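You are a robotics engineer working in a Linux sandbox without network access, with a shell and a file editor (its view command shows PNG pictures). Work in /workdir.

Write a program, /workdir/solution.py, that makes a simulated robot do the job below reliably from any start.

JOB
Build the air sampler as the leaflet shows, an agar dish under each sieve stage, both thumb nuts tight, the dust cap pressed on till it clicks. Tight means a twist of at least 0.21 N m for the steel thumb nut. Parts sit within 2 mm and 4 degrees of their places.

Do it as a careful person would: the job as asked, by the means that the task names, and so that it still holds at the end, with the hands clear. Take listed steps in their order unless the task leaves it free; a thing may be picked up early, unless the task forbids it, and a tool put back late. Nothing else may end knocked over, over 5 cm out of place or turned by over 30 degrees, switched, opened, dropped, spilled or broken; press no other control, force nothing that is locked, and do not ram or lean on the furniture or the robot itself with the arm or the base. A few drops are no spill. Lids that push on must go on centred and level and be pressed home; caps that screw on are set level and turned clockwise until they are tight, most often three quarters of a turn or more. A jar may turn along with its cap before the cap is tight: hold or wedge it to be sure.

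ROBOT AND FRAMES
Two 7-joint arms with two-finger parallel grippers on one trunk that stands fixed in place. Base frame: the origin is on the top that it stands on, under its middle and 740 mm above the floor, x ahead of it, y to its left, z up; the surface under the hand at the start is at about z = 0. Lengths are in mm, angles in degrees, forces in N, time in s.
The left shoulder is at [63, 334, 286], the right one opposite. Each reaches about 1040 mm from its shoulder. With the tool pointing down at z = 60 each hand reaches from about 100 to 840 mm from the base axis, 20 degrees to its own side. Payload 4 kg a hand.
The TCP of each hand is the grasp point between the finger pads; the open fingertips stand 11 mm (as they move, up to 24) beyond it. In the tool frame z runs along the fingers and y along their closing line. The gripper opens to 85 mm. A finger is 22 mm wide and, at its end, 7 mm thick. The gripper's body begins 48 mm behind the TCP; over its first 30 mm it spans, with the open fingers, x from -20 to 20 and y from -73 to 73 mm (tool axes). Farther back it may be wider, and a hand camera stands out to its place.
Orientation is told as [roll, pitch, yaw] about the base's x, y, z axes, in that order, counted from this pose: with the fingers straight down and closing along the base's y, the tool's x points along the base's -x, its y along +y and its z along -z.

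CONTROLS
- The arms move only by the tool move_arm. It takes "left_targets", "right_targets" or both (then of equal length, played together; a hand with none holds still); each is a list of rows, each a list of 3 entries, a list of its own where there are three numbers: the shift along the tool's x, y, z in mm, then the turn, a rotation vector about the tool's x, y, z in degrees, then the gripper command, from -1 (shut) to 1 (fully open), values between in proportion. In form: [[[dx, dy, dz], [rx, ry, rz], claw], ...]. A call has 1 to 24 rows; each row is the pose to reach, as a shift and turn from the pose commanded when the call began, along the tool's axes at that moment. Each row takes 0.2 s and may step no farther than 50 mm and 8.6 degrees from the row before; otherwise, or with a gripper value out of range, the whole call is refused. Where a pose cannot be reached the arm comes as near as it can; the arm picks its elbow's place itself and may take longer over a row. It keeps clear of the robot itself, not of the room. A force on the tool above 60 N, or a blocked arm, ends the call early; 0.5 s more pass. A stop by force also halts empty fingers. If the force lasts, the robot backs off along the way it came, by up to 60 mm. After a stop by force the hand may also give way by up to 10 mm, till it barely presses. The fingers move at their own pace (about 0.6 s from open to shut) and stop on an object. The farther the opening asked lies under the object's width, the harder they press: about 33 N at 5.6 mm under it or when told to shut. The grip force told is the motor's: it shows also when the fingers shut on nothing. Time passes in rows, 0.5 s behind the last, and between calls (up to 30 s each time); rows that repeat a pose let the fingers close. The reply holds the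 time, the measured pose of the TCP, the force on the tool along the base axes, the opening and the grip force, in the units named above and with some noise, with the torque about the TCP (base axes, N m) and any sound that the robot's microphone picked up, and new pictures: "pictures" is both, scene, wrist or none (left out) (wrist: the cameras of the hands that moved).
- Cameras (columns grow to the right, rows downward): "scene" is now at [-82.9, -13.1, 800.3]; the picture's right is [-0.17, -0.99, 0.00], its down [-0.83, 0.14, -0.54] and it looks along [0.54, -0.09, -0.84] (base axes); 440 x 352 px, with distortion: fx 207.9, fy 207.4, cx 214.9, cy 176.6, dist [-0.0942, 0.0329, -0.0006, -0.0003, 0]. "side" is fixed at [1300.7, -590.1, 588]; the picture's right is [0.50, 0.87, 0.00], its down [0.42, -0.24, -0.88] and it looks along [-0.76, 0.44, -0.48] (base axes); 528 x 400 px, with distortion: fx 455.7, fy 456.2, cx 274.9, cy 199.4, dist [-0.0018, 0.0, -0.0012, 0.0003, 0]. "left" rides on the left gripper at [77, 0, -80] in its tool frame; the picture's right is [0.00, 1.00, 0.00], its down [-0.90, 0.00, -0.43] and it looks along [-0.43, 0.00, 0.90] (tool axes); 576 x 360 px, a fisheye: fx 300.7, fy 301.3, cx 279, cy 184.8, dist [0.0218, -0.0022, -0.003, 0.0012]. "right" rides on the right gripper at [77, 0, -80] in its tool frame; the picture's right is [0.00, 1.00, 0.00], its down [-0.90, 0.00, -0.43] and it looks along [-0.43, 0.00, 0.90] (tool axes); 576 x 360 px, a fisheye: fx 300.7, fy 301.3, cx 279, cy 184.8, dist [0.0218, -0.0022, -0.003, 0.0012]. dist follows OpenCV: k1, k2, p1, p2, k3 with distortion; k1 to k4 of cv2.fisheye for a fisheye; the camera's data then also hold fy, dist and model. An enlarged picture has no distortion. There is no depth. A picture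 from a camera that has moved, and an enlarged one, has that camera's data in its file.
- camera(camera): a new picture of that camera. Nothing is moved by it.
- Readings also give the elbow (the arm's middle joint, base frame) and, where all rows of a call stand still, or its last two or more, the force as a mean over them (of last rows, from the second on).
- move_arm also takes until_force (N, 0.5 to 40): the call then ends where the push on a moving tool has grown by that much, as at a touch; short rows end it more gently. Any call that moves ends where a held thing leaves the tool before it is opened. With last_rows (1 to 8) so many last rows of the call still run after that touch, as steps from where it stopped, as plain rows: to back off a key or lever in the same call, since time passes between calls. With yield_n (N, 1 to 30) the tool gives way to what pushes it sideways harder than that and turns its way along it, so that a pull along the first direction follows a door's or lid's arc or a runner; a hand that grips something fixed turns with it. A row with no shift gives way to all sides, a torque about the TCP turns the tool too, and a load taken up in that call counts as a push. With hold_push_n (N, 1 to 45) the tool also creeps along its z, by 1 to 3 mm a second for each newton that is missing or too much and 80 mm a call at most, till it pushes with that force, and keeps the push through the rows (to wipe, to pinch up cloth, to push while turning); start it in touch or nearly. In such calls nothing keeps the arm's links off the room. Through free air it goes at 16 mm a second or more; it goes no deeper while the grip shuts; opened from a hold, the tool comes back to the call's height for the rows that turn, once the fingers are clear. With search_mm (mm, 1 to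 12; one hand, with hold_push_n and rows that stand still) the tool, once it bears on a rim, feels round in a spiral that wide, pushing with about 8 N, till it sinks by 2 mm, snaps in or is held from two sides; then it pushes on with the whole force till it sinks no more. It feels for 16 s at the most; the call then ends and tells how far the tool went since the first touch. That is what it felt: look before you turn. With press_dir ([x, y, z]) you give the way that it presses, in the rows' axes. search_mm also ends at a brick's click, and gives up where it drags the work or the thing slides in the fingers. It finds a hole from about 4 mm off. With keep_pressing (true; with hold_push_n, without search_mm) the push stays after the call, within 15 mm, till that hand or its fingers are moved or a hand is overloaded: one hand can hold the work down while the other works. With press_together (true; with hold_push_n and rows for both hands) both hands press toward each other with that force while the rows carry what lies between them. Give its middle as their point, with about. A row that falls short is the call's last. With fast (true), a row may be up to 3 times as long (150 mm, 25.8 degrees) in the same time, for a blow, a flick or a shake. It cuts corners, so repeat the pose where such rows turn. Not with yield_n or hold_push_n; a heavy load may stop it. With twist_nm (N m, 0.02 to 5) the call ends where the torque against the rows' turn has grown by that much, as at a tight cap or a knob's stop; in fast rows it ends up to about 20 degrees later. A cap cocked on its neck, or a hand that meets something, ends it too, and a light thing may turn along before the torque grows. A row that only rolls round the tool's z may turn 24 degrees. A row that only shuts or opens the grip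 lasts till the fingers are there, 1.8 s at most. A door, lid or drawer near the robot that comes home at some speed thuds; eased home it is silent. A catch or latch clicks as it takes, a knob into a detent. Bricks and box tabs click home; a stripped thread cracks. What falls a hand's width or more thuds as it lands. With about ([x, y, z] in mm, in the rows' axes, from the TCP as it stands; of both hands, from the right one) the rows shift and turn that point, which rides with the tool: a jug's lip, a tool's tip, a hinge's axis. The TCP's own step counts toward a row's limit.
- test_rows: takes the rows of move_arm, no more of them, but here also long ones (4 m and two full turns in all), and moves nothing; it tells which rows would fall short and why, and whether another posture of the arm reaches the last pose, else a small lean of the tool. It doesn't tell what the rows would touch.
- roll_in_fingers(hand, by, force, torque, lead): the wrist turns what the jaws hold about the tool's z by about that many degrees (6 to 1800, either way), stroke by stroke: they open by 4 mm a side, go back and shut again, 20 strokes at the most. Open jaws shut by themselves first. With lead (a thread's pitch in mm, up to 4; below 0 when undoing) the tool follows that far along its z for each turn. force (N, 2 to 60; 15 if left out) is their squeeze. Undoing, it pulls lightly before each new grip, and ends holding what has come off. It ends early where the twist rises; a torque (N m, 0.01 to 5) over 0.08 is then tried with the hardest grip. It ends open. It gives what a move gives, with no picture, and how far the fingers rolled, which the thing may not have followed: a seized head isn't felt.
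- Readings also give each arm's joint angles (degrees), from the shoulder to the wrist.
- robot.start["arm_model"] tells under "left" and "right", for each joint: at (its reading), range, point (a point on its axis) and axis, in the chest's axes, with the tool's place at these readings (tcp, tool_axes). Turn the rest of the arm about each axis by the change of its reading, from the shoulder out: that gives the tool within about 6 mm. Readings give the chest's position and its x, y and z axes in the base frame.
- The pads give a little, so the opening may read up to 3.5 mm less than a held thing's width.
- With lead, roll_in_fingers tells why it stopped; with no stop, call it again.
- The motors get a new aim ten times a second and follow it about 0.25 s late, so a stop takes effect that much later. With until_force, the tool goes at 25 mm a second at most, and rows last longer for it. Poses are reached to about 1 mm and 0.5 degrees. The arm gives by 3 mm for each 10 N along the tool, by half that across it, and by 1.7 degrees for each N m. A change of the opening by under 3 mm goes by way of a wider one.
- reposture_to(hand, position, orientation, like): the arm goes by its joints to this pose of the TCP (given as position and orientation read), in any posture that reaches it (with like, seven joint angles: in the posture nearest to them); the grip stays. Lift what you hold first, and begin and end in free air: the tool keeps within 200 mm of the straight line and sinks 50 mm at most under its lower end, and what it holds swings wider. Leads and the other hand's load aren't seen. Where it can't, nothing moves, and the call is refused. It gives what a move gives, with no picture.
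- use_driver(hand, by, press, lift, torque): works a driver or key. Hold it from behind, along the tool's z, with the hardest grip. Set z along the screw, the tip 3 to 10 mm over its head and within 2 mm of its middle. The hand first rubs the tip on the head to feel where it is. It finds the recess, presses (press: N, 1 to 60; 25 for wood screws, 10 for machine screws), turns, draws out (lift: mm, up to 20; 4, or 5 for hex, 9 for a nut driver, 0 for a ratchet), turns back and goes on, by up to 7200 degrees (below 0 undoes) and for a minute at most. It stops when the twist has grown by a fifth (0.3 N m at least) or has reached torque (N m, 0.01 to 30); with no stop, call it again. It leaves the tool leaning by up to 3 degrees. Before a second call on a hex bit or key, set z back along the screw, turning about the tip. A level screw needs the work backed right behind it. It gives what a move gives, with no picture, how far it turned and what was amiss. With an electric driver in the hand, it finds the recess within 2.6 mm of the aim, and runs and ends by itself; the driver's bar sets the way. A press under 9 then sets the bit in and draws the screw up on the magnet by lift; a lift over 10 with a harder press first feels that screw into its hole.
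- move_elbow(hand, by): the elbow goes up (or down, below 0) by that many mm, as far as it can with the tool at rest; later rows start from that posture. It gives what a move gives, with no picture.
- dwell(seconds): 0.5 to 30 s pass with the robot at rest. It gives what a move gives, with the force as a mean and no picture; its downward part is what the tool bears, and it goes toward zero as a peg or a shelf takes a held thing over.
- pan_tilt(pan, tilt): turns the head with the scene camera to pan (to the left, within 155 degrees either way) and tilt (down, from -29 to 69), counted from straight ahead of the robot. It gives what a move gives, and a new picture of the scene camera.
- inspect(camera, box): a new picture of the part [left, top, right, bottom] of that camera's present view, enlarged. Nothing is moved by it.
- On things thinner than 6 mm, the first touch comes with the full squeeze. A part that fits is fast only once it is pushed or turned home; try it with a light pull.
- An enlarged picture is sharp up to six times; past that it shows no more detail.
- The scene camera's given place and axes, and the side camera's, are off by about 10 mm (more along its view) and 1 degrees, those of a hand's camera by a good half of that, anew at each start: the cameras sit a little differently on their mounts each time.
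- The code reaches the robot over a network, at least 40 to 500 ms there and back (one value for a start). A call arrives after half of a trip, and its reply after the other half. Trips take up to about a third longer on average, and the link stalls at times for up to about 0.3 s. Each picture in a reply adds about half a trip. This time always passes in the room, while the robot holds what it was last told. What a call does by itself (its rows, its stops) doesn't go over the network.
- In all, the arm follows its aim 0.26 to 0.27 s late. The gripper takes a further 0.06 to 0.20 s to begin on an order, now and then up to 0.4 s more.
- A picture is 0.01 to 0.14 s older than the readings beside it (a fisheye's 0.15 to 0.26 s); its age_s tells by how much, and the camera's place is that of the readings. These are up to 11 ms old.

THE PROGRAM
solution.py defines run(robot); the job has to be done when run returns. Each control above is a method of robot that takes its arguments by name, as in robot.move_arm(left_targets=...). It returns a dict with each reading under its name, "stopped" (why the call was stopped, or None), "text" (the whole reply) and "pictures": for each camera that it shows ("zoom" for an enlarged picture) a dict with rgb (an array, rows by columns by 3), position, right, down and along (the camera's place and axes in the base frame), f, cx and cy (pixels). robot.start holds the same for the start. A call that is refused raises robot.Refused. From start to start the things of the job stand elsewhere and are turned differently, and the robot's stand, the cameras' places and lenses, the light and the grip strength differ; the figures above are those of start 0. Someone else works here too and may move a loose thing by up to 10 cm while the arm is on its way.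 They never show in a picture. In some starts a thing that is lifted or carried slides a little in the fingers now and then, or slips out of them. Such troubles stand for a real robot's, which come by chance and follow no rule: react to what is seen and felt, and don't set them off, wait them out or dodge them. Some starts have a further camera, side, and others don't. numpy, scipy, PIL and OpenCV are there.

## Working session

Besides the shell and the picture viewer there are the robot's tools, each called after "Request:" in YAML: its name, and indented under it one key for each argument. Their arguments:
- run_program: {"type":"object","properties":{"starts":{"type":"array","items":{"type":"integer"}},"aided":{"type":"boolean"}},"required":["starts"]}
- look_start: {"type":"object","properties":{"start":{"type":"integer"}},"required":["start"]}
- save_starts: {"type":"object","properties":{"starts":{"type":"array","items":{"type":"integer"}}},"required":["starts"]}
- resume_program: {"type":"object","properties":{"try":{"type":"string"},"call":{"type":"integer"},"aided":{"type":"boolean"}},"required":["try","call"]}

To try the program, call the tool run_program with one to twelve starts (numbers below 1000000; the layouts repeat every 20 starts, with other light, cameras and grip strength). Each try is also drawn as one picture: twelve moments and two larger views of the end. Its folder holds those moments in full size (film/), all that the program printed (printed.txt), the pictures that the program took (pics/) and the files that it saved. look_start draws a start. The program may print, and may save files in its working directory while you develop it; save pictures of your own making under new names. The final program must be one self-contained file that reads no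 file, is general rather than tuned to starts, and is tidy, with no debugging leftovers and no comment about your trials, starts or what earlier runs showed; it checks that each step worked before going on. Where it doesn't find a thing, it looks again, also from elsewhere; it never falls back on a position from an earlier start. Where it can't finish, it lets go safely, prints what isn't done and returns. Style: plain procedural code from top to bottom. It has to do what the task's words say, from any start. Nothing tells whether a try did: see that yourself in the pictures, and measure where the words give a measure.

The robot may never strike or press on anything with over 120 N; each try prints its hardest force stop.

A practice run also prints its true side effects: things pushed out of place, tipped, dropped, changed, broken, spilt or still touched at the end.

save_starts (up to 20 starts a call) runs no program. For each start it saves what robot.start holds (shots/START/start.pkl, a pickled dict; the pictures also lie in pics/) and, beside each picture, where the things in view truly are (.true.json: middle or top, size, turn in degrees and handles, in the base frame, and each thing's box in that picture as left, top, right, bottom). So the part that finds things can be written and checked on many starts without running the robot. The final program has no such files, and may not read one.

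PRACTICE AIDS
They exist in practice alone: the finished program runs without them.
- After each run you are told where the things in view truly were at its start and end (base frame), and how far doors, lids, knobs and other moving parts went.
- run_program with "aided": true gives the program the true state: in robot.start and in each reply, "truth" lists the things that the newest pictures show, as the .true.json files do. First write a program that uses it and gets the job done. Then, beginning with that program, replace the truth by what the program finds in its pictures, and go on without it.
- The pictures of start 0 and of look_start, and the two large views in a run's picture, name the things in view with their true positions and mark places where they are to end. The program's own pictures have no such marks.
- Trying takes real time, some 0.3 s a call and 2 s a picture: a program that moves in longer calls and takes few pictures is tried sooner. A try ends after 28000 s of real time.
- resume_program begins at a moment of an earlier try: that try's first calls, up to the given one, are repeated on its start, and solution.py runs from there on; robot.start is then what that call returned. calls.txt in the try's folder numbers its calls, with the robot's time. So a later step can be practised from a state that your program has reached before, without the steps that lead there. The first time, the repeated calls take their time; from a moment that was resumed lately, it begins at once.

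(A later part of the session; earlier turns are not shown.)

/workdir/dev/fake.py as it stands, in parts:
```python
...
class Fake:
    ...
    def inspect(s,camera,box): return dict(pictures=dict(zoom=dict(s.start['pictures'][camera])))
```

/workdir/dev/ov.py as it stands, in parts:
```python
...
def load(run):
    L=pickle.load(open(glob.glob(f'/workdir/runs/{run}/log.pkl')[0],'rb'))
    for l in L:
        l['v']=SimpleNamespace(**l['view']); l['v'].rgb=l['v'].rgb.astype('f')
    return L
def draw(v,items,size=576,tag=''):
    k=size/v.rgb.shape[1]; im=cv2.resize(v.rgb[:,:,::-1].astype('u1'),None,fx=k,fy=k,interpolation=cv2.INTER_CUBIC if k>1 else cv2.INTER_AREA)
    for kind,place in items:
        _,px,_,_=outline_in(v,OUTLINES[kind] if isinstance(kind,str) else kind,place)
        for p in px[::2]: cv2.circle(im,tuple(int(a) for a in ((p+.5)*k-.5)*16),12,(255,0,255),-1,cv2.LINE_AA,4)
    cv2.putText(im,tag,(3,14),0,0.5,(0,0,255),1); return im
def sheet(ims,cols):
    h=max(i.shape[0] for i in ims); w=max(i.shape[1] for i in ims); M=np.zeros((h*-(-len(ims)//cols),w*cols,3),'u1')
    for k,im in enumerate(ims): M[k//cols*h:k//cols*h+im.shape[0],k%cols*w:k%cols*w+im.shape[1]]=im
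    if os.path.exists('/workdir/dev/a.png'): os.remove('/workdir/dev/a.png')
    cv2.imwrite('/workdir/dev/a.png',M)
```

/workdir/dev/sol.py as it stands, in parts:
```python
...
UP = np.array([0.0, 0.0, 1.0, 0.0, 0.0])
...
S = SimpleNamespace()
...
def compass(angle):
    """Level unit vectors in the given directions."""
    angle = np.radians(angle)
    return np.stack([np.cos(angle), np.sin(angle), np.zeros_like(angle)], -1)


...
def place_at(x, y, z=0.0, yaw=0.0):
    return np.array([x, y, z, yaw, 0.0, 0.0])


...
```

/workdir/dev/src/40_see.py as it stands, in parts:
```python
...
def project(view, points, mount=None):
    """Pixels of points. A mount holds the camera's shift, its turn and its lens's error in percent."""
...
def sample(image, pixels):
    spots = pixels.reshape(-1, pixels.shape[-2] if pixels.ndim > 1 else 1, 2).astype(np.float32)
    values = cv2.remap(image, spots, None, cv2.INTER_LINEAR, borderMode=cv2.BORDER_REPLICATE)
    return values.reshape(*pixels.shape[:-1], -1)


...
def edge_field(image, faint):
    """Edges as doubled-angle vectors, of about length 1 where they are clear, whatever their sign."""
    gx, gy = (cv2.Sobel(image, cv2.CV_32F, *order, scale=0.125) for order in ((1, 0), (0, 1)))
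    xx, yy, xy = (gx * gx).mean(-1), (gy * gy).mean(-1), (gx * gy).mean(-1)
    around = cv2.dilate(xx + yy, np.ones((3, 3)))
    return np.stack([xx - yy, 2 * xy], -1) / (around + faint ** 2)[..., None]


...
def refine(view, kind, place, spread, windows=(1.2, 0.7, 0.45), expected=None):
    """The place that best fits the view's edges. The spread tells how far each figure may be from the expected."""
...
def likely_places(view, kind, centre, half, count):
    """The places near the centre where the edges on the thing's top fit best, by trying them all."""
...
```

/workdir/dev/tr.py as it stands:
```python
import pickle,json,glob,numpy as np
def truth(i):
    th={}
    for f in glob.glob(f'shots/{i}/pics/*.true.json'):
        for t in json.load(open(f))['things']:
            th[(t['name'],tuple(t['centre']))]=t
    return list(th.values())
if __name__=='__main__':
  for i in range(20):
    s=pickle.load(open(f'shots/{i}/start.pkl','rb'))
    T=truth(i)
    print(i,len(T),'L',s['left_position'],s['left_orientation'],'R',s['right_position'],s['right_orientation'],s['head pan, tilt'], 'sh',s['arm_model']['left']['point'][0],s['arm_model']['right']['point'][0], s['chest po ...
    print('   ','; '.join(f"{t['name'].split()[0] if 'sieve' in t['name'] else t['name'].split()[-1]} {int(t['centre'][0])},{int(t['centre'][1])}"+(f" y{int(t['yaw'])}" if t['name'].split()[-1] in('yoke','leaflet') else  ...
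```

```bash
cd /workdir; cut -c1-330 runs/009_start0/printed.txt | grep -v '^  *File\|^    \S\|^ *$' ; echo; cut -c1-230 runs/009_start15/printed.txt | head -42
```

```text
#4 t17 leaflet [408.   36.   12.5]
#6 t22 base [ 554.54 -199.27    0.     -0.23]
   #17 t52.5 move_elbow {'hand': 'right', 'by': 24.836706233848986} stop: None p [487.0, -316.0, 268.2] F [-0.1, -0.3, 0.0] T [0.02, 0.0, 0.0] w 85.4 
#20 t58 calib right 6 [-5.83 -1.83  4.06  0.24 -0.52 -0.84  0.15] [ 549.89 -185.85   -0.38    0.1 ]
   #22 t65.2 move_elbow {'hand': 'right', 'by': 24.632815154370405} stop: None p [550.6, -185.8, 71.8] F [-0.1, 0.0, -0.8] T [0.0, 0.01, -0.04] w 66.4 
#28 t81 calib2 right 9 [-6.21 -2.71  6.37  0.11 -0.47 -0.8  -0.42] [ 549.94 -185.83   -0.34    0.08]
#30 t87 leaflet [426.   30.   12.5]
#32 t92 stock right [680. -90.] 290 9 missing ['blue', 'dish', 'green', 'orange', 'yellow']
#34 t100 stock right [360. -90.] 290 14 missing ['orange']
#36 t107 stock right [ 680. -400.] 290 14 missing ['orange']
#38 t114 stock right [ 360. -400.] 290 14 missing ['orange']
#40 t124 stock right [980. -90.] 290 16 missing ['orange']
#42 t132 stock right [ 980. -400.] 290 20 missing ['orange']
#45 t143 stock right [ 40. -90.] 290 20 missing []
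#47 t155 APPROACH dish right [ 704. -191.   31.   40.    8.] open 51 skew 0 merit 30.1
#48 t155 stock right [ 704. -191.] 125 20 missing 
#50 t160 locate dish True [ 703.94 -191.14    0.      0.  ] sup 0.9 true- [0.06 1.14 0.5  0.  ]
#53 t166 settle err [ 0.22 -0.19 -0.12 -0.4   0.  ]
   #54 t167.7 move_arm {'until_force': 7.0} stop: None p [704.8, -191.3, 29.5] F [-0.1, -0.3, -0.1] T [0.0, -0.01, -0.01] w 51.4 {"right joints allow a turn about the tool's z of": [240.0, -170.0]}
#56 t172 picked [-4.46  0.   29.67] w 34.4 f 32.6
#58 t178 load [-4.39  0.86 29.39] up [8.32 0.1 ] sup 0.86 true- [0.2  0.29 0.22 0.  ]
   #60 t182.1 move_arm {'until_force': 3.0} stop: stopped in row 10 (right hand): the force on the tool changed by as much as was asked; the commanded pose now lies on the row's line, as far along as the tool got p [475.1, -349.9, 29.7] F [0.0, 0.2, 0.4] T [-0.02, -0.05, 0.04] w 34.4 {"right joints allow a turn about the tool's 
#63 t188 APPROACH dish right [ 475. -351.   30.    0.    0.] open 51 skew 0 merit 40.8
#64 t188 stock right [ 475. -351.] 125 20 missing 
#66 t193 locate dish True [ 475.2  -350.28    0.      0.  ] sup 0.9 true- [-0.2   0.28  0.5   0.  ]
#69 t199 settle err [ 0.7  -0.62 -0.03 -0.1  -0.1 ]
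   #70 t200.5 move_arm {'until_force': 7.0} stop: None p [476.0, -350.0, 29.1] F [0.0, 0.8, 0.3] T [0.0, 0.0, -0.01] w 51.1 {"right joints allow a turn about the tool's z of": [240.0, -230.0]}
#72 t204 picked [-1.11  0.   29.29] w 34.6 f 32.1
#74 t209 load [-1.22  0.67 29.35] up [0.62 0.11] sup 0.81 true- [-0.2   0.99  0.56  0.  ]
#76 t213 settle err [ 0.26 -0.07  0.15  0.12  0.1 ]
   #77 t215.6 move_arm {'until_force': 8.0} stop: stopped in row 10 (right hand): the force on the tool changed by as much as was asked; the commanded pose now lies on the row's line, as far along as the tool got p [551.4, -185.1, 62.8] F [-1.7, -0.1, 0.2] T [0.01, 0.01, 0.0] w 34.6 {"right joints allow a turn about the tool's z
#77 t216 lowered 3.45 off [ 1.07 -0.61] seat [ 549.94 -185.83   30.  ]
#79 t217 load [-1.29  0.69 29.72] up [0.51 0.09] sup 0.79 true- [-0.01  0.72 -0.19  0.  ]
#82 t222 settle err [0.7  0.5  0.68 0.02 0.1 ]
   #83 t225.3 move_arm {'until_force': 8.0} stop: stopped in row 10 (right hand): the force on the tool changed by as much as was asked; the commanded pose now lies on the row's line, as far along as the tool got p [551.4, -183.7, 63.0] F [-0.1, -1.8, 1.0] T [-0.04, 0.0, -0.02] w 34.6 {"right joints allow a turn about the tool's
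#83 t225 lowered 3.29 off [-0.09 -0.14] seat [ 550.86 -185.06   30.  ]
#85 t227 load [-1.58  0.76 29.83] up [0.7  0.08] sup 0.8 true- [-0.22  0.88  0.44  0.  ]
#88 t232 settle err [ 0.96 -0.3  -1.73  0.02 -0.2 ]
   #89 t234.6 move_arm {'until_force': 8.0} stop: None p [551.2, -185.2, 59.5] F [-1.4, 0.1, 5.1] T [0.03, -0.03, 0.0] w 34.6 {"right joints allow a turn about the tool's z of": [250.0, -200.0]}
#89 t235 lowered -0.32 off [ 1.42 -0.23] seat [ 549.02 -186.6    30.  ]
#92 t238 locate dish True [ 550.5  -186.22   30.      0.  ] sup 0.82 true- [-0.5   0.22  0.5   0.  ]
#93 t243 APPROACH blue right [ 383. -167.   24.   40.    0.] open 70 skew 0 merit 39.8
#94 t243 stock right [ 383. -167.] 125 20 missing 
#96 t249 locate blue True [ 382.36 -169.42    0.      0.  ] sup 0.74 true- [-0.36  0.42  0.    0.  ]
#99 t254 settle err [-0.76 -0.38  0.77  0.3  -0.1 ]
   #100 t257.3 move_arm {'until_force': 7.0} stop: None p [381.0, -169.4, 24.1] F [0.0, -0.4, -0.9] T [0.01, 0.03, 0.0] w 70.7 {"right joints allow a turn about the tool's z of": [260.0, -230.0]}
#102 t261 picked [ 1.17  0.   24.09] w 53.6 f 31.7
#104 t266 load [ 0.55  0.28 24.26] up [ 0.1 -0.2] sup 0.68 true- [0.29 0.5  0.16 0.  ]
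#107 t271 settle err [ 0.96 -0.23  0.34 -0.28  0.1 ]
   #108 t275.5 move_arm {'until_force': 8.0} stop: None p [549.5, -186.7, 54.2] F [-1.1, 1.2, 2.1] T [0.0, 0.11, 0.05] w 53.6 {"right joints allow a turn about the tool's z of": [250.0, -200.0]}
#108 t276 lowered -0.06 off [ 0.11 -0.67] seat [ 549.94 -185.83   30.  ]
#111 t279 locate blue True [ 550.52 -186.14   30.      0.  ] sup 0.69 true- [-0.52  0.14  0.    0.  ]
#112 t284 APPROACH dish right [ 377. -269.   30.   10.    0.] open 51 skew 0 merit 40.9
#113 t284 stock right [ 377. -269.] 125 20 missing 
#115 t290 locate dish True [ 375.77 -269.83    0.      0.  ] sup 0.89 true- [0.23 0.83 0.5  0.  ]
#118 t295 settle err [ 0.63  0.53 -0.03  0.3   0.4 ]
   #119 t297.1 move_arm {'until_force': 7.0} stop: None p [376.0, -269.5, 29.1] F [-0.1, 0.6, 0.5] T [-0.01, 0.0, -0.02] w 51.5 {"right joints allow a turn about the tool's z of": [250.0, -250.0]}
#121 t301 picked [-0.66  0.   29.2 ] w 34.7 f 32.2
#123 t306 load [-1.33  0.45 29.24] up [0.62 0.4 ] sup 0.83 true- [-0.29  0.68  0.14  0.  ]
#126 t311 settle err [-0.65  0.64 -0.94 -0.28 -0.2 ]
   #127 t313.7 move_arm {'until_force': 8.0} stop: None p [551.3, -184.0, 80.4] F [0.1, -1.2, 2.2] T [0.03, -0.01, 0.02] w 34.7 {"right joints allow a turn about the tool's z of": [250.0, -200.0]}
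#127 t314 lowered 0.16 off [0.14 0.72] seat [ 550.32 -185.94   51.  ]
#130 t317 locate dish False [ 550.45 -185.22   51.     29.5 ] sup 0.82 true- [0.55 0.22 0.5  0.  ]
Traceback (most recent call last):
<run_path>.Setback: the dish is not in its place
cpu 70                                                                                                                                                                                                                                                                                                                                    

#4 t17 leaflet [474.  90.  15.]
#6 t22 base [ 463.   -190.54    0.     -0.74]
   #17 t52.1 move_elbow {'hand': 'right', 'by': 29.36589673180788} stop: None p [428.3, -320.3, 267.8] F [-0.9, 0.3, 0.4] T [0.01, 0.01, -0.01] w 85.2 
#20 t58 calib right 6 [-5.32  3.08 -1.24 -0.06 -0.28 -0.85  1.72] [ 450.36 -185.29   -0.26    0.18]
#27 t78 calib2 right 9 [-5.41  5.82 -3.46  0.35 -0.26 -0.82  2.13] [ 450.56 -185.29    0.24    0.19]
#29 t86 leaflet [492.  114.   12.5]
#31 t91 stock right [360. -90.] 290 9 missing ['dish', 'nut', 'red', 'yellow', 'yoke']
#33 t98 stock right [ 360. -400.] 290 11 missing ['nut', 'yellow', 'yoke']
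#35 t105 stock right [680. -90.] 290 12 missing ['nut', 'yellow']
#37 t112 stock right [ 680. -400.] 290 14 missing ['yellow']
   #39 t122.7 move_elbow {'hand': 'right', 'by': 11.159539365811156} stop: None p [85.1, -134.5, 344.1] F [-0.4, 0.6, -1.0] T [-0.01, 0.01, 0.0] w 85.1 
#40 t123 stock right [ 40. -90.] 290 16 missing []
#41 t132 APPROACH dish right [365. -88.  30.  80.   0.] open 51 skew 0 merit 38.5
#42 t132 stock right [365. -88.] 125 16 missing 
#44 t137 locate dish True [364.5  -92.68   0.     0.  ] sup 0.72 true- [0.5  3.68 0.5  0.  ]
#46 t141 settle err [ 0.2   0.18 -0.63 -0.1  -0.1 ]
   #47 t143.0 move_arm {'until_force': 7.0} stop: None p [364.4, -92.4, 30.0] F [0.3, 0.5, -0.2] T [-0.01, -0.01, 0.04] w 51.2 {"right joints allow a turn about the tool's z of": [280.0, -200.0]}
#49 t146 picked [-0.32  0.   29.9 ] w 34.5 f 29.7
#51 t150 load [-0.72  0.53 29.62] up [-0.53 -0.54] sup 0.65 true- [ 3.1   3.67 -0.28  0.  ]
#52 t152 settle err [ 0.14 -0.08 -0.32  0.31  0.  ]
   #53 t154.6 move_arm {'until_force': 8.0} stop: stopped in row 7 (right hand): the force on the tool changed by as much as was asked; the commanded pose now lies on the row's line, as far along as the tool got p [451.1, -183.7, 
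#53 t155 lowered 5.08 off [0.34 0.72] seat [ 450.56 -185.29   30.  ]
#55 t156 load [-0.98  0.71 29.61] up [-1.14 -0.5 ] sup 0.64 true- [2.5  3.18 0.31 0.  ]
#58 t161 settle err [0.68 0.26 0.62 0.32 0.24]
   #59 t163.4 move_arm {'until_force': 8.0} stop: stopped in row 8 (right hand): the force on the tool changed by as much as was asked; the commanded pose now lies on the row's line, as far along as the tool got p [452.7, -182.8, 
#59 t163 lowered 5.31 off [0.65 0.16] seat [ 451.48 -184.52   30.  ]
#61 t165 load [-1.08  1.01 29.44] up [-0.64 -1.  ] sup 0.7 true- [ 2.92  3.26 -0.89  0.  ]
#64 t170 settle err [ 0.29  1.2   0.26  0.31 -0.2 ]
   #65 t172.7 move_arm {'until_force': 8.0} stop: stopped in row 9 (right hand): the force on the tool changed by as much as was asked; the commanded pose now lies on the row's line, as far along as the tool got p [450.3, -183.9, 
#65 t173 lowered 5.17 off [0.49 0.55] seat [ 449.64 -186.07   30.  ]
#67 t174 load [-1.11  0.81 29.44] up [-1.53 -0.85] sup 0.67 true- [2.54 3.28 0.13 0.  ]
#70 t179 settle err [-0.01 -0.57 -0.6   0.3  -0.17]
   #71 t181.2 move_arm {'until_force': 8.0} stop: stopped in row 7 (right hand): the force on the tool changed by as much as was asked; the commanded pose now lies on the row's line, as far along as the tool got p [451.5, -182.6, 
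#71 t181 lowered 5.5 off [0.6  0.03] seat [ 449.78 -184.38   30.  ]
#73 t183 load [-1.32  1.1  29.28] up [-2.33 -1.1 ] sup 0.72 true- [ 3.49  4.01 -0.17  0.  ]
#76 t188 settle err [ 0.36 -0.35  0.5   0.32 -0.27]
   #77 t189.8 move_arm {'until_force': 8.0} stop: stopped in row 8 (right hand): the force on the tool changed by as much as was asked; the commanded pose now lies on the row's line, as far along as the tool got p [453.5, -183.8, 
#77 t190 lowered 6.1 off [ 1.02 -0.09] seat [ 451.33 -186.21   30.  ]
Traceback (most recent call last):
  File "solution.py", line 1350, in run
    fetch_and_fit(name)
    ~~~~~~~~~~~~~^^^^^^
```

```bash
cd /workdir; cat > dev/tmp/e2.py <<'E'
import sys; sys.path.insert(0,'/workdir/dev')
from ov import *
ims=[]
for run in ('009_start15','009_start0'):
  L=load(run); last=[l for l in L if l['why']=='look_at_load'][0]; S.mount['right']=last['mount']; S.base=last['base']
  for l in L:
    if l['why']=='calibrate_close_up': ims.append(draw(l['v'],[('seat',S.base)],576,run))
L=load('009_start15'); last=[l for l in L if l['why']=='look_at_load'][0]; S.mount['right']=last['mount']; S.base=last['base']
for l in [l for l in L if l['why'] in('locate','look_at_load')][:3]: ims.append(draw(l['v'],[(l['kind'],l['place'])],576,l['why']))
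sheet(ims,3)
E
python3 dev/tmp/e2.py
```

```text
(no output)
```

View /workdir/dev/a.png

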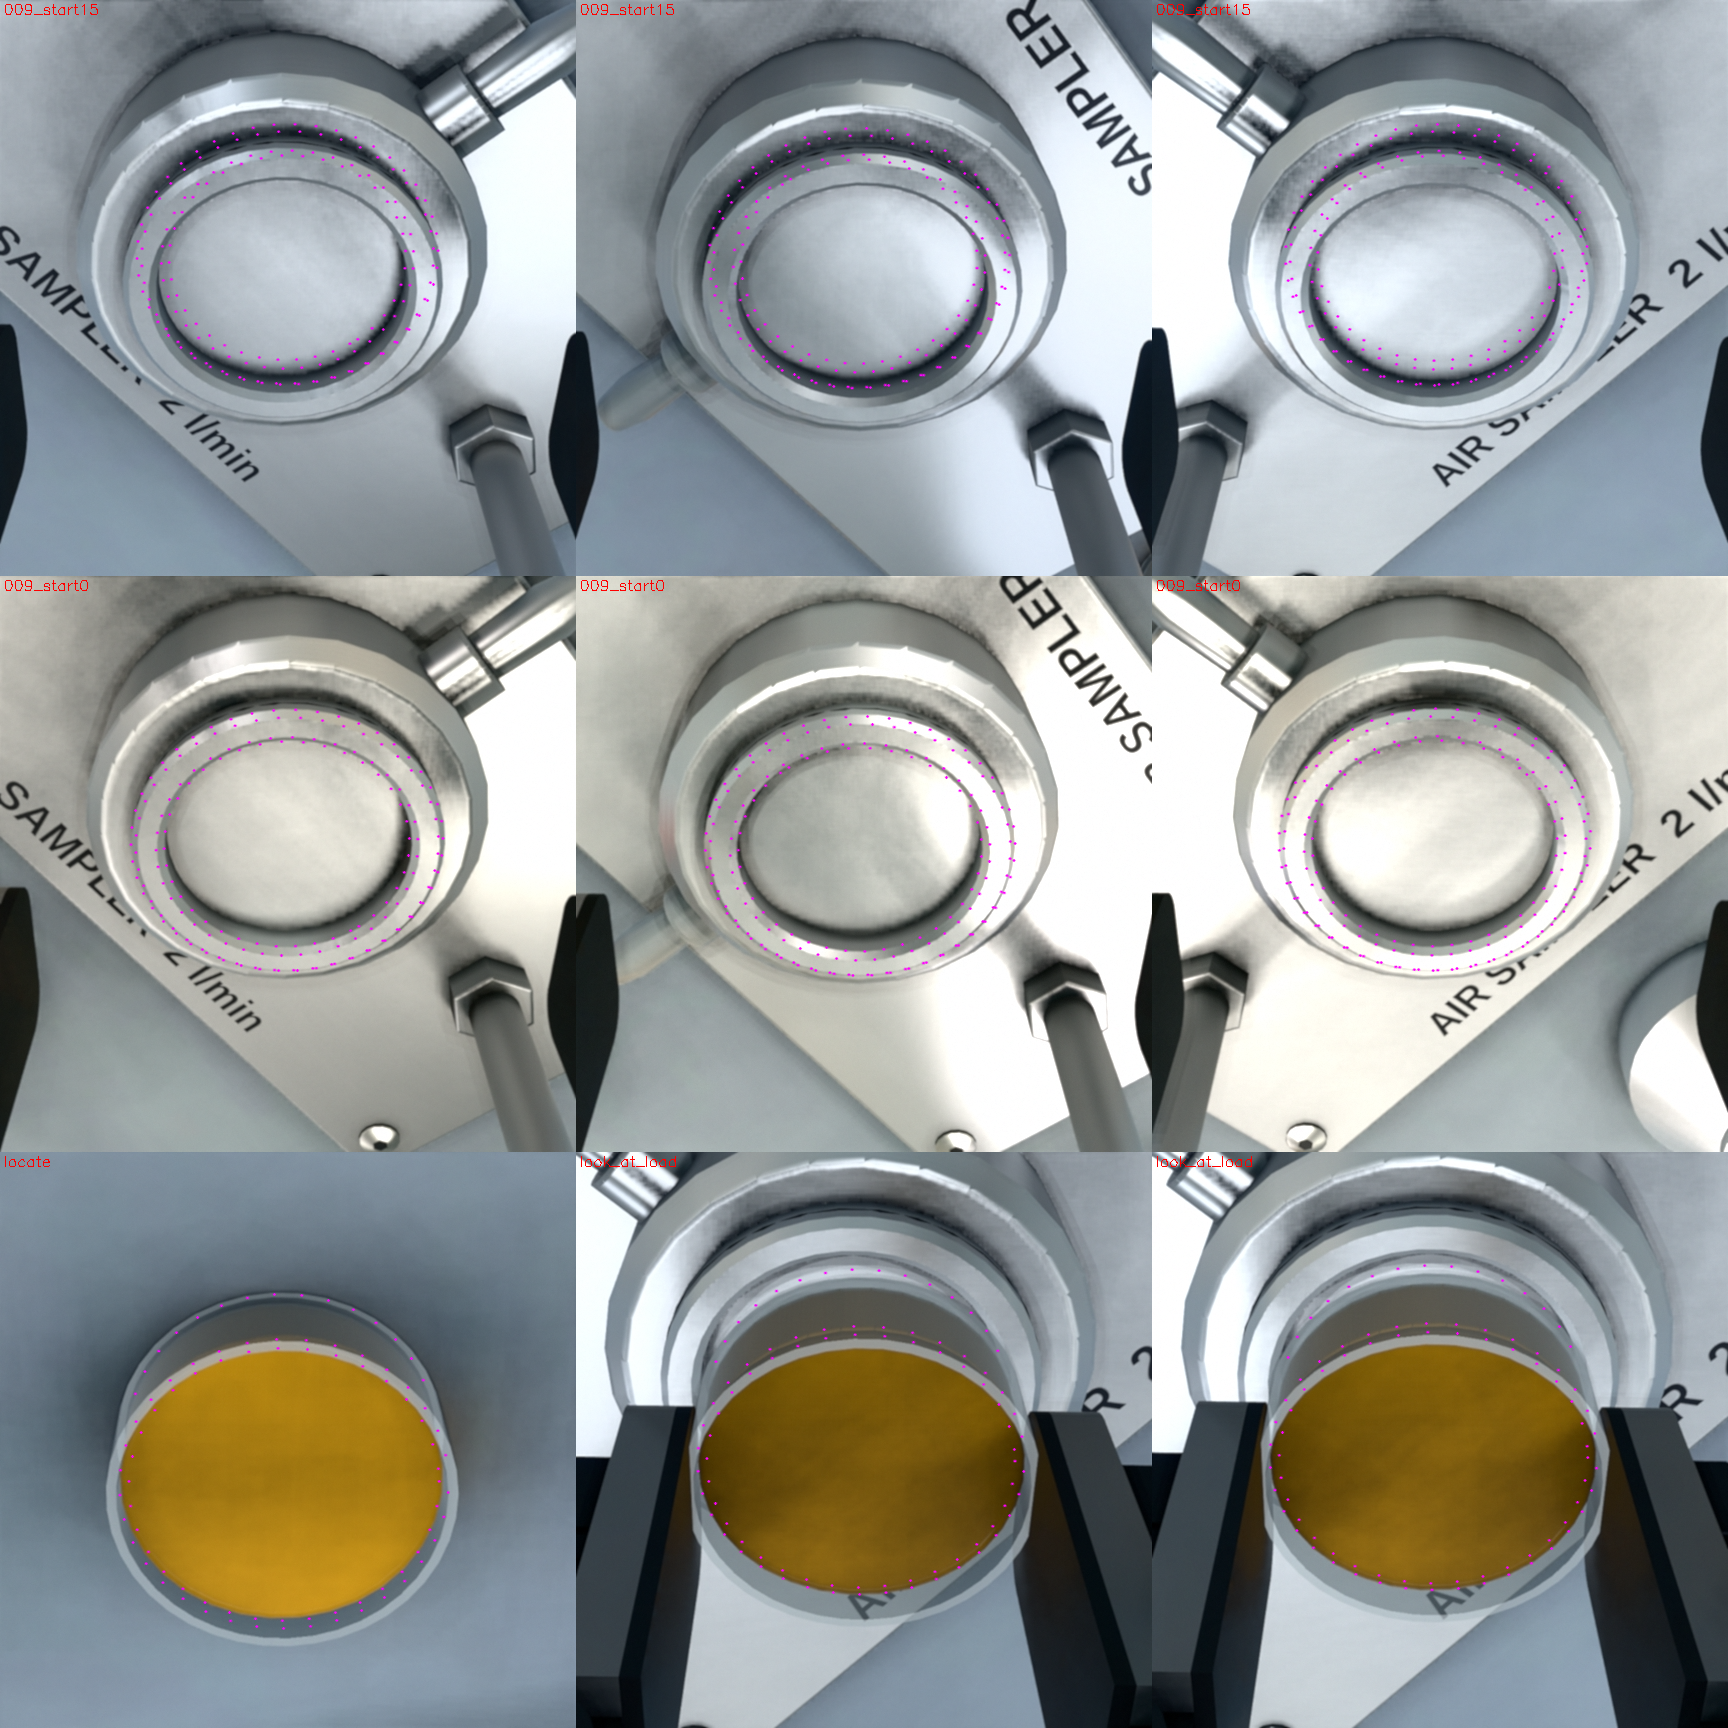

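```bash
cd /workdir; cat > dev/tmp/e3.py <<'E'
import sys; sys.path.insert(0,'/workdir/dev')
from ov import *
L4=pickle.load(open('runs/004_start0/log.pkl','rb')); print([l['tag'] for l in L4]); print(np.load('dev/x004b.npy'))
import inspect,meas; print(inspect.getsource(meas.cam))
E
python3 dev/tmp/e3.py 2>&1 | tail -12; for r in 002 003; do python3 -c "
import pickle; L=pickle.load(open('/workdir/runs/${r}_start0/log.pkl','rb')); print([l['tag'] for l in L])"; done
```

```text
['grip-14_1', 'tips1', 'fingers1', 'grip76_1', 'grip-104_1', 'grip-14_0.3', 'tips0.3', 'fingers0.3', 'grip-14_-0.15', 'tips-0.15', 'fingers-0.15', 'grip-14_-0.4', 'tips-0.4', 'fingers-0.4', 'grip-14_-1', 'tips-1', 'fingers-1', 'ring0_0', 'base0_0', 'red0_0', 'cone0_0', 'ring90_0', 'base90_0', 'red90_0', 'cone90_0', 'ring-90_0', 'base-90_0', 'red-90_0', 'cone-90_0', 'ring-150_0', 'base-150_0', 'red-150_0', 'cone-150_0', 'ring-90_25', 'base-90_25', 'red-90_25', 'cone-90_25', 'ring90_25', 'base90_25', 'red90_25', 'cone90_25', 'ring90_70', 'base90_70', 'red90_70', 'cone90_70', 'ring45_25', 'base45_25', 'red45_25', 'cone45_25', 'ring135_-15', 'base135_-15', 'red135_-15', 'cone135_-15', 'dish0_25', 'dish0_65', 'dish20_45', 'cap0_25', 'cap0_65', 'cap20_45', 'nut0_25', 'nut0_65', 'nut20_45', 'yoke20_25', 'yoke40_45']
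[  -7.08   -2.32    6.91    0.17   -0.34   -1.2    -0.95    0.06   -0.24  551.32  -78.28   26.24   22.22   19.21  543.17 -283.19   56.24    7.18    5.88   30.07   14.19  549.9  -185.43   35.3
   22.21   19.15]
def cam(k,he):
    R=np.array([k['right'],k['down'],k['along']]).T
    U,_,V=np.linalg.svd(R); R=U@V
    return k['position']+R@he[:3], R@Rot.from_rotvec(he[3:6],degrees=True).as_matrix()

['full-120', 'ring-120', 'base-120', 'side', 'full-60', 'ring-60', 'base-60', 'blue-60', 'side', 'full0', 'ring0', 'base0', 'blue0', 'side', 'full60', 'ring60', 'base60', 'blue60', 'side', 'full120', 'ring120', 'base120', 'side']Traceback (most recent call last):
  File "<string>", line 2, in <module>
    import pickle; L=pickle.load(open('/workdir/runs/002_start0/log.pkl','rb')); print([l['tag'] for l in L])
                                 ~~~~^^^^^^^^^^^^^^^^^^^^^^^^^^^^^^^^^^^^^^^^^
FileNotFoundError: [Errno 2] No such file or directory: '/workdir/runs/002_start0/log.pkl'
```

```bash
cd /workdir; cat >> dev/ov.py <<'E'
def old_views(run='004_start0'):
    V={}
    for l in pickle.load(open(f'/workdir/runs/{run}/log.pkl','rb')):
        k=l.get('pic')
        if k is None: continue
        u,_,w=np.linalg.svd(np.array([k['right'],k['down'],k['along']]).T)
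        V[l['tag']]=SimpleNamespace(camera='right',rgb=np.asarray(k['rgb']).astype('f'),f=k['f'],position=np.array(k['position']),axes=u@w,middle=np.array([k['cx'],k['cy']]),tool=l['pose'],opening=85.)
    return V
E
cat > dev/tmp/e3.py <<'E'
import sys; sys.path.insert(0,'/workdir/dev')
from ov import *
V=old_views(); S.mount['right']=np.array([-7.08,-2.32,6.91,.17,-.34,-1.2,-1.05])
T={'red':(551.32,-78.28,0.24),'cone':(543.17,-283.19,.24),'ring':(549.9,-185.43,.3),'dish':(376,-269,.25),'cap':(736,-277,.25),'nut':(714,-127,.25)}
ims=[]
for tag,kind in (('red0_0','stage'),('cone90_25','cone'),('cone-90_0','cone'),('dish0_25','dish'),('cap0_25','cap'),('nut0_25','nut')):
    v=V[tag]; p=place_at(*T[tag.rstrip('0123456789_-')]); 
    if kind in('dish','cap','nut'): p=refine(v,kind,likely_places(v,kind,p,4,1)[0],(1,1,0,0,0,0)); print(kind,p)
    ims.append(draw(v,[(kind,p)],576,tag))
sheet(ims,3)
E
python3 dev/tmp/e3.py
```

```text
Traceback (most recent call last):
  File "/workdir/dev/tmp/e3.py", line 8, in <module>
    if kind in('dish','cap','nut'): p=refine(v,kind,likely_places(v,kind,p,4,1)[0],(1,1,0,0,0,0)); print(kind,p)
                                                    ~~~~~~~~~~~~~~~~~~~~~~~~~~~^^^
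IndexError: list index out of range
```

View /workdir/dev/a.png

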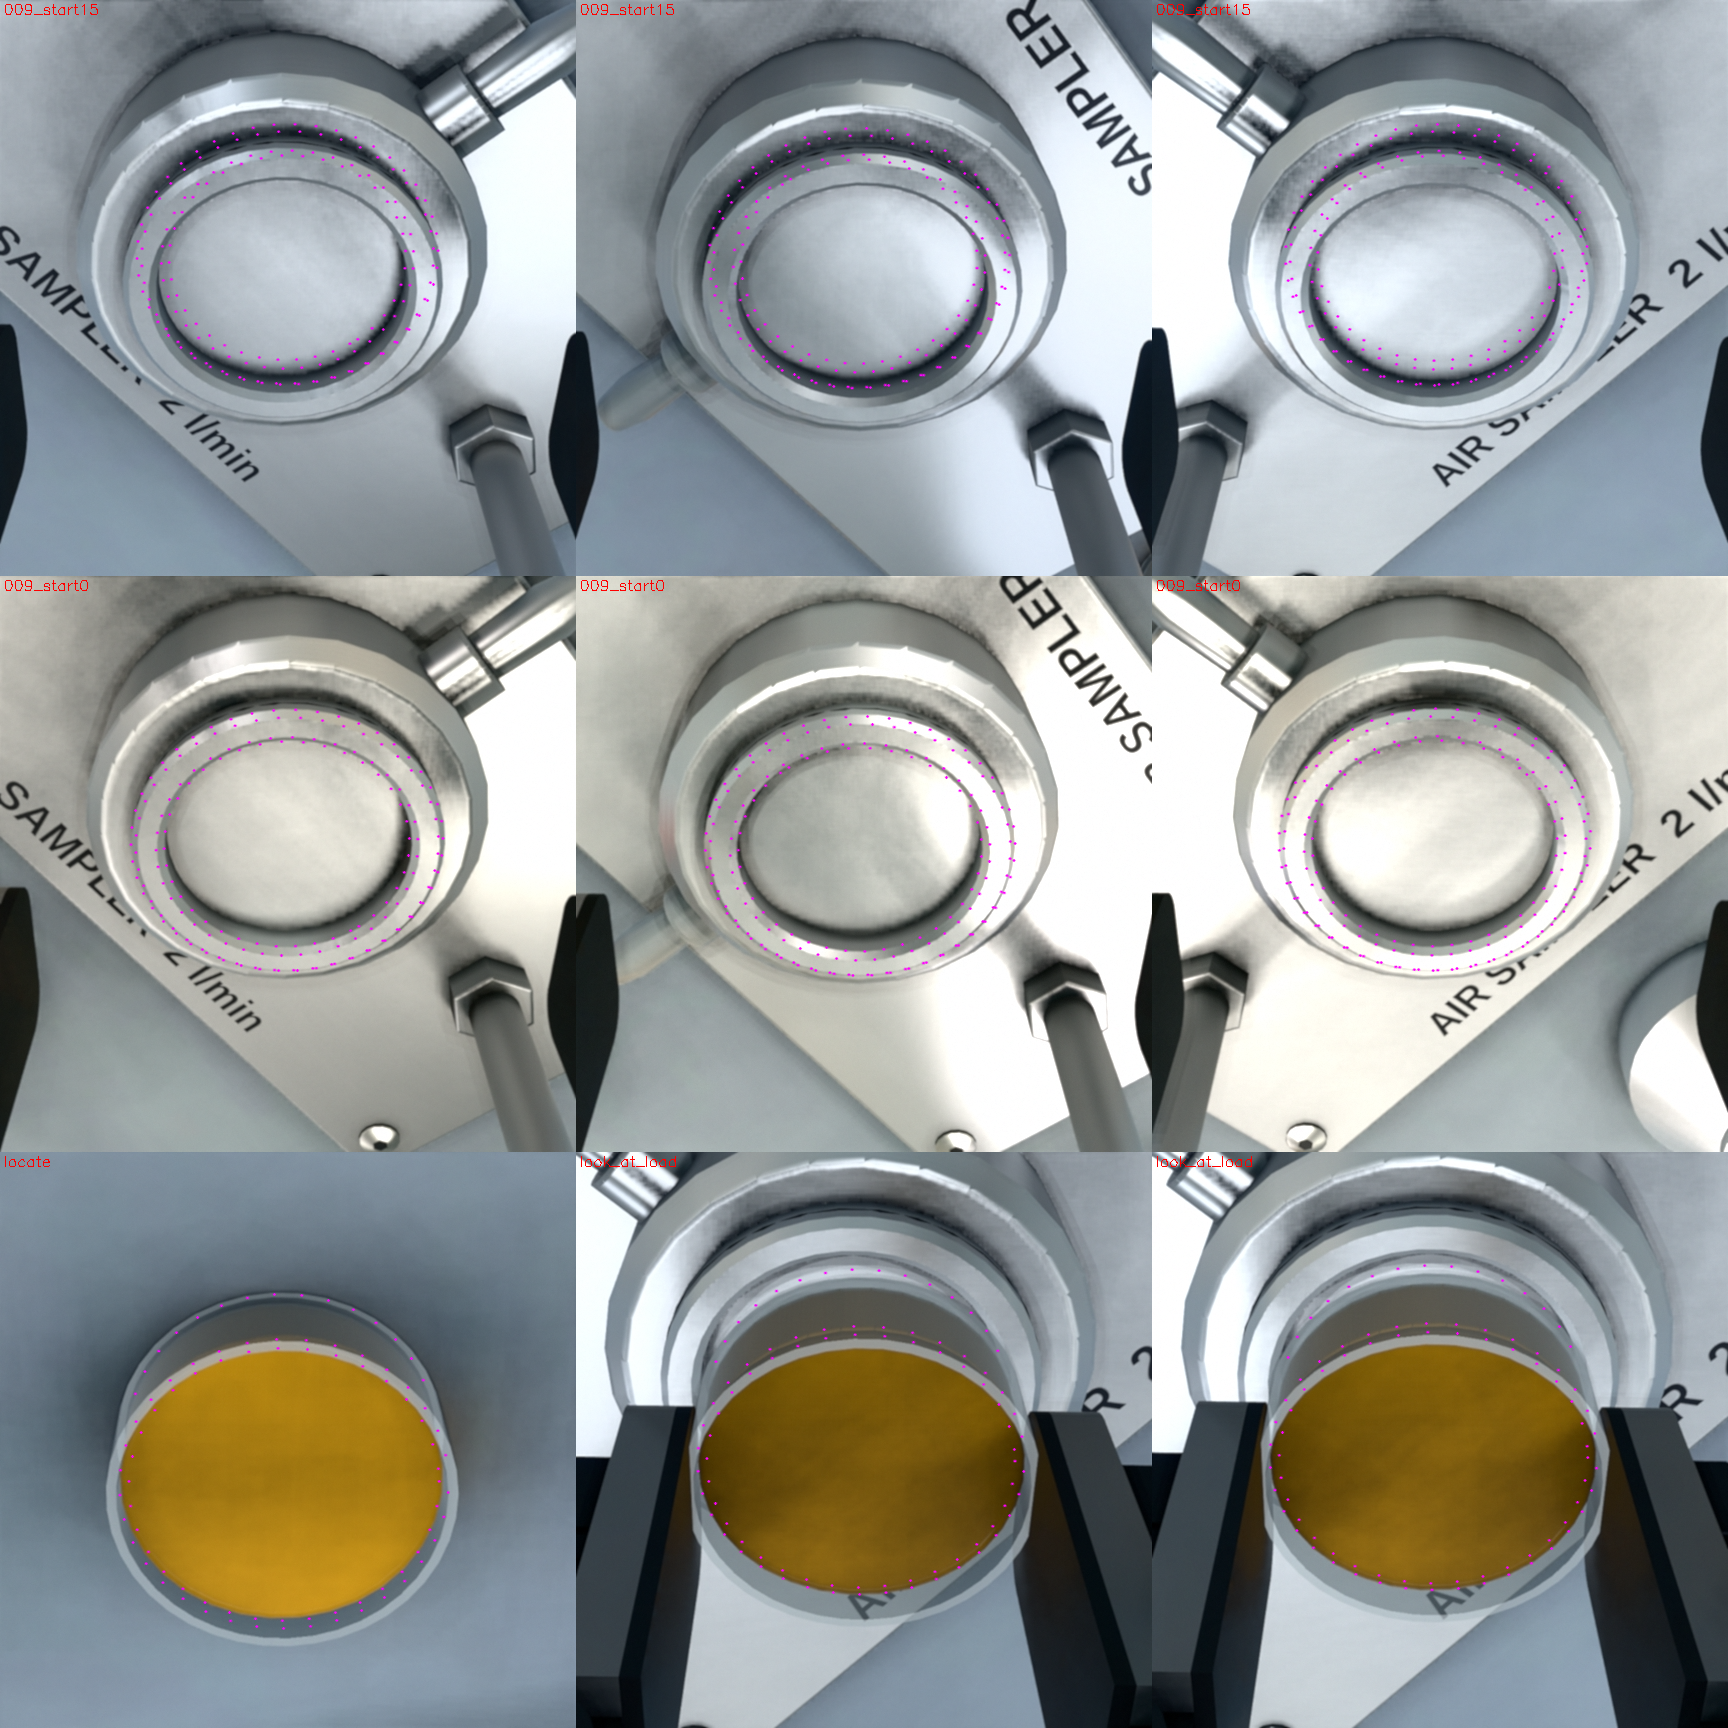

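```bash
cd /workdir; cat >> dev/ov.py <<'E'
if os.path.exists('/workdir/dev/a.png'): os.remove('/workdir/dev/a.png')
from tr import truth
def centre_on(v,z):
    d=v.axes@np.r_[(np.array(v.rgb.shape[1::-1])/2-v.middle)/v.f,1]; return v.position+d*(z-v.position[2])/d[2]
E
cat > dev/tmp/e3.py <<'E'
import sys; sys.path.insert(0,'/workdir/dev')
from ov import *
V=old_views(); S.mount['right']=np.array([-7.08,-2.32,6.91,.17,-.34,-1.2,-1.05])
T={'red':(551.32,-78.28,0.24),'cone':(543.17,-283.19,.24),'ring':(549.9,-185.43,.3)}
for k in ('dish','cap','nut'):
    c=centre_on(V[k+'0_25'],10); t=min(truth(0),key=lambda t:np.linalg.norm(c-t['centre'])); T[k]=(*t['centre'][:2],.25); print(k,c,t['name'],t['centre'],t['size'])
ims=[]
for tag,kind in (('red0_0','stage'),('cone90_25','cone'),('cone-90_0','cone'),('dish0_25','dish'),('cap0_25','cap'),('nut0_25','nut')):
    v=V[tag]; p=place_at(*T[tag.rstrip('0123456789_-')]); 
    ims.append(draw(v,[(kind,p)],480,tag))
sheet(ims,3)
E
python3 dev/tmp/e3.py
```

```text
dish [ 727.98 -390.05   10.  ] agar dish [728.0, -389.0, 7.0] [35.0, 35.0, 13.0]
cap [ 735.97 -278.01   10.  ] white dust cap [736.0, -277.0, 8.0] [24.0, 23.0, 16.0]
nut [ 848.34 -316.44   10.  ] steel thumb nut [848.0, -316.0, 8.0] [28.0, 28.0, 15.0]
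```

View /workdir/dev/a.png

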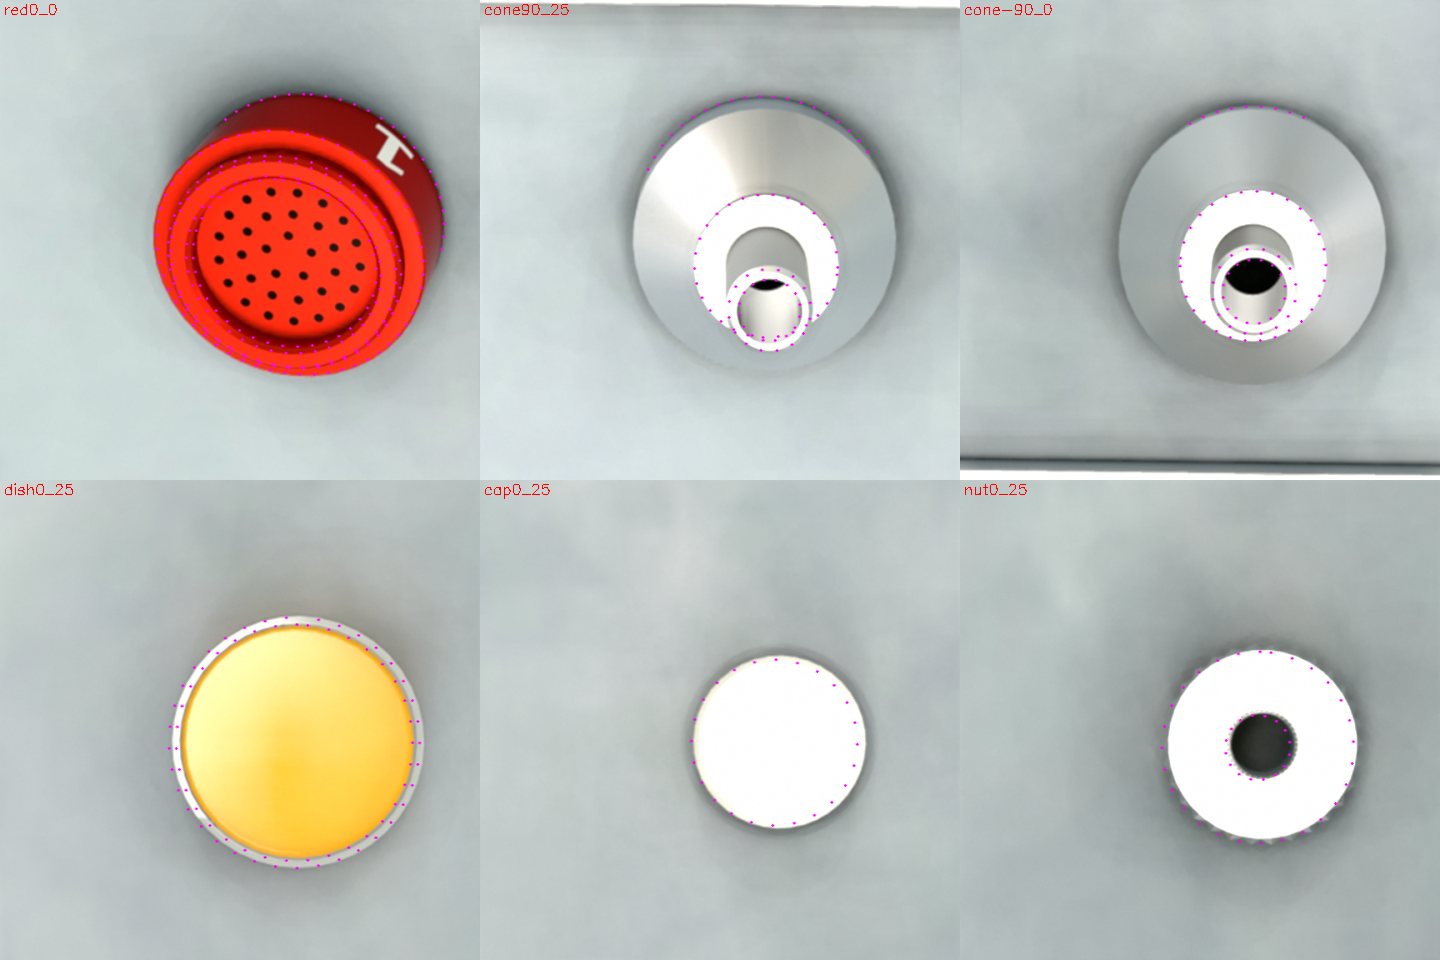

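```bash
cd /workdir; cat > dev/tmp/e4.py <<'E'
import sys; sys.path.insert(0,'/workdir/dev')
from ov import *
from scipy.ndimage import maximum_filter
V=old_views(); S.mount['right']=np.array([-7.08,-2.32,6.91,.17,-.34,-1.2,-1.05])
T={'red':(551.32,-78.28,0.24),'cone':(543.17,-283.19,.24),'ring':(549.9,-185.43,.3),'dish':(728,-389,.25),'cap':(736,-277,.25),'nut':(848,-316,.25)}
ims=[]
for tag,kind,R,H in (('red','stage',30,28),('ring','seat',34,38),('cone','cone',30,58),('dish','dish',20,15),('cap','cap',15,18),('nut','nut',16,17)):
    vs=[v for k,v in V.items() if k.startswith(tag)]; p=place_at(*T[tag])
    acc=0; rr,zz=np.meshgrid(np.arange(2,R,.1),np.arange(-1,H,.1 if H<30 else .2))
    for v in vs:
        q=refine(v,kind,p,(1,1,0,0,0,0)) if kind in('dish','cap','nut') else p
        F=edge_field(cv2.GaussianBlur(v.rgb,(0,0),.8),2.0); tot=0
        for a in np.arange(0,360,7.5):
            P=q[:3]+rr[...,None]*compass(a)+zz[...,None]*UP[:3]; px=project(v,P); t=project(v,P+.1*compass(a+90))-px; t/=np.linalg.norm(t,axis=-1,keepdims=True)
            d=np.stack([t[...,1]**2-t[...,0]**2,-2*t[...,0]*t[...,1]],-1); tot=tot+np.maximum((sample(F,px)*d).sum(-1),0)**2/48
        acc=acc+tot/len(vs)
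    pk=np.argwhere((acc==maximum_filter(acc,(13,7)))); pk=sorted(pk,key=lambda a:-acc[tuple(a)])[:14]
    print(kind,len(vs),' '.join(f'({rr[tuple(a)]:.1f},{zz[tuple(a)]:.1f}:{acc[tuple(a)]:.2f})' for a in pk))
    im=cv2.applyColorMap((255*acc/acc.max())[::-1].astype('u1'),cv2.COLORMAP_INFERNO); k=460/max(R-2,H+1); im=cv2.resize(im,(int((R-2)*k),int((H+1)*k)))
    for r in range(5,R,5): cv2.putText(im,str(r),(int((r-2)*k),im.shape[0]-3),0,.4,(255,255,255))
    for z in range(5,H,5): cv2.putText(im,f'-{z}',(0,int((H-z)*k)+4),0,.4,(255,255,255))
    ims.append(im)
sheet(ims,3)
E
python3 dev/tmp/e4.py
```

```text
stage 9 (27.2,20.7:0.49) (22.3,26.3:0.39) (19.2,26.3:0.38) (18.3,25.3:0.35) (23.0,24.4:0.35) (23.2,25.3:0.34) (18.2,21.6:0.32) (17.8,22.2:0.31) (23.4,22.7:0.29) (17.5,21.0:0.25) (27.0,-0.0:0.25) (24.0,22.6:0.25) (27.5,1.8:0.23) (18.5,18.6:0.23)
seat 9 (22.2,35.2:0.34) (23.1,33.2:0.33) (19.2,35.0:0.31) (31.1,26.8:0.30) (18.4,29.0:0.30) (18.2,30.6:0.30) (23.3,29.4:0.27) (19.2,28.0:0.26) (27.8,30.0:0.25) (28.5,29.2:0.23) (19.8,28.8:0.22) (19.6,25.6:0.21) (31.2,5.4:0.21) (21.7,25.4:0.20)
cone 9 (5.9,56.0:0.46) (14.2,30.0:0.35) (8.0,54.8:0.35) (7.2,56.0:0.33) (27.2,11.6:0.30) (8.2,31.6:0.25) (29.5,3.0:0.24) (28.3,-0.8:0.21) (26.7,0.4:0.21) (27.6,2.4:0.20) (7.4,30.2:0.18) (5.8,26.8:0.16) (5.2,54.8:0.16) (3.5,55.4:0.14)
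dish 3 (17.7,13.0:0.67) (16.6,13.0:0.66) (16.6,9.3:0.63) (15.8,10.0:0.46) (16.7,7.6:0.36) (15.8,11.6:0.34) (16.5,14.4:0.33) (17.0,0.3:0.33) (17.1,1.5:0.32) (16.9,5.1:0.31) (16.0,7.1:0.30) (17.0,2.5:0.29) (17.9,10.0:0.29) (16.6,0.7:0.29)
cap 3 (12.1,14.9:0.34) (13.4,0.9:0.28) (13.3,1.8:0.27) (12.0,0.9:0.26) (13.1,4.2:0.24) (13.5,7.1:0.21) (13.3,11.5:0.21) (13.0,16.3:0.20) (13.2,14.0:0.19) (12.9,17.4:0.18) (13.2,13.1:0.18) (12.8,9.4:0.16) (12.9,7.9:0.16) (11.6,13.1:0.16)
nut 3 (4.5,14.9:0.45) (4.6,14.2:0.44) (13.2,15.0:0.37) (13.3,11.9:0.28) (14.3,1.6:0.21) (4.3,4.3:0.20) (13.4,0.4:0.18) (4.3,5.6:0.18) (13.4,-1.0:0.18) (4.5,0.9:0.17) (3.7,14.5:0.17) (14.9,2.6:0.17) (15.4,3.4:0.17) (15.6,7.3:0.17)
```

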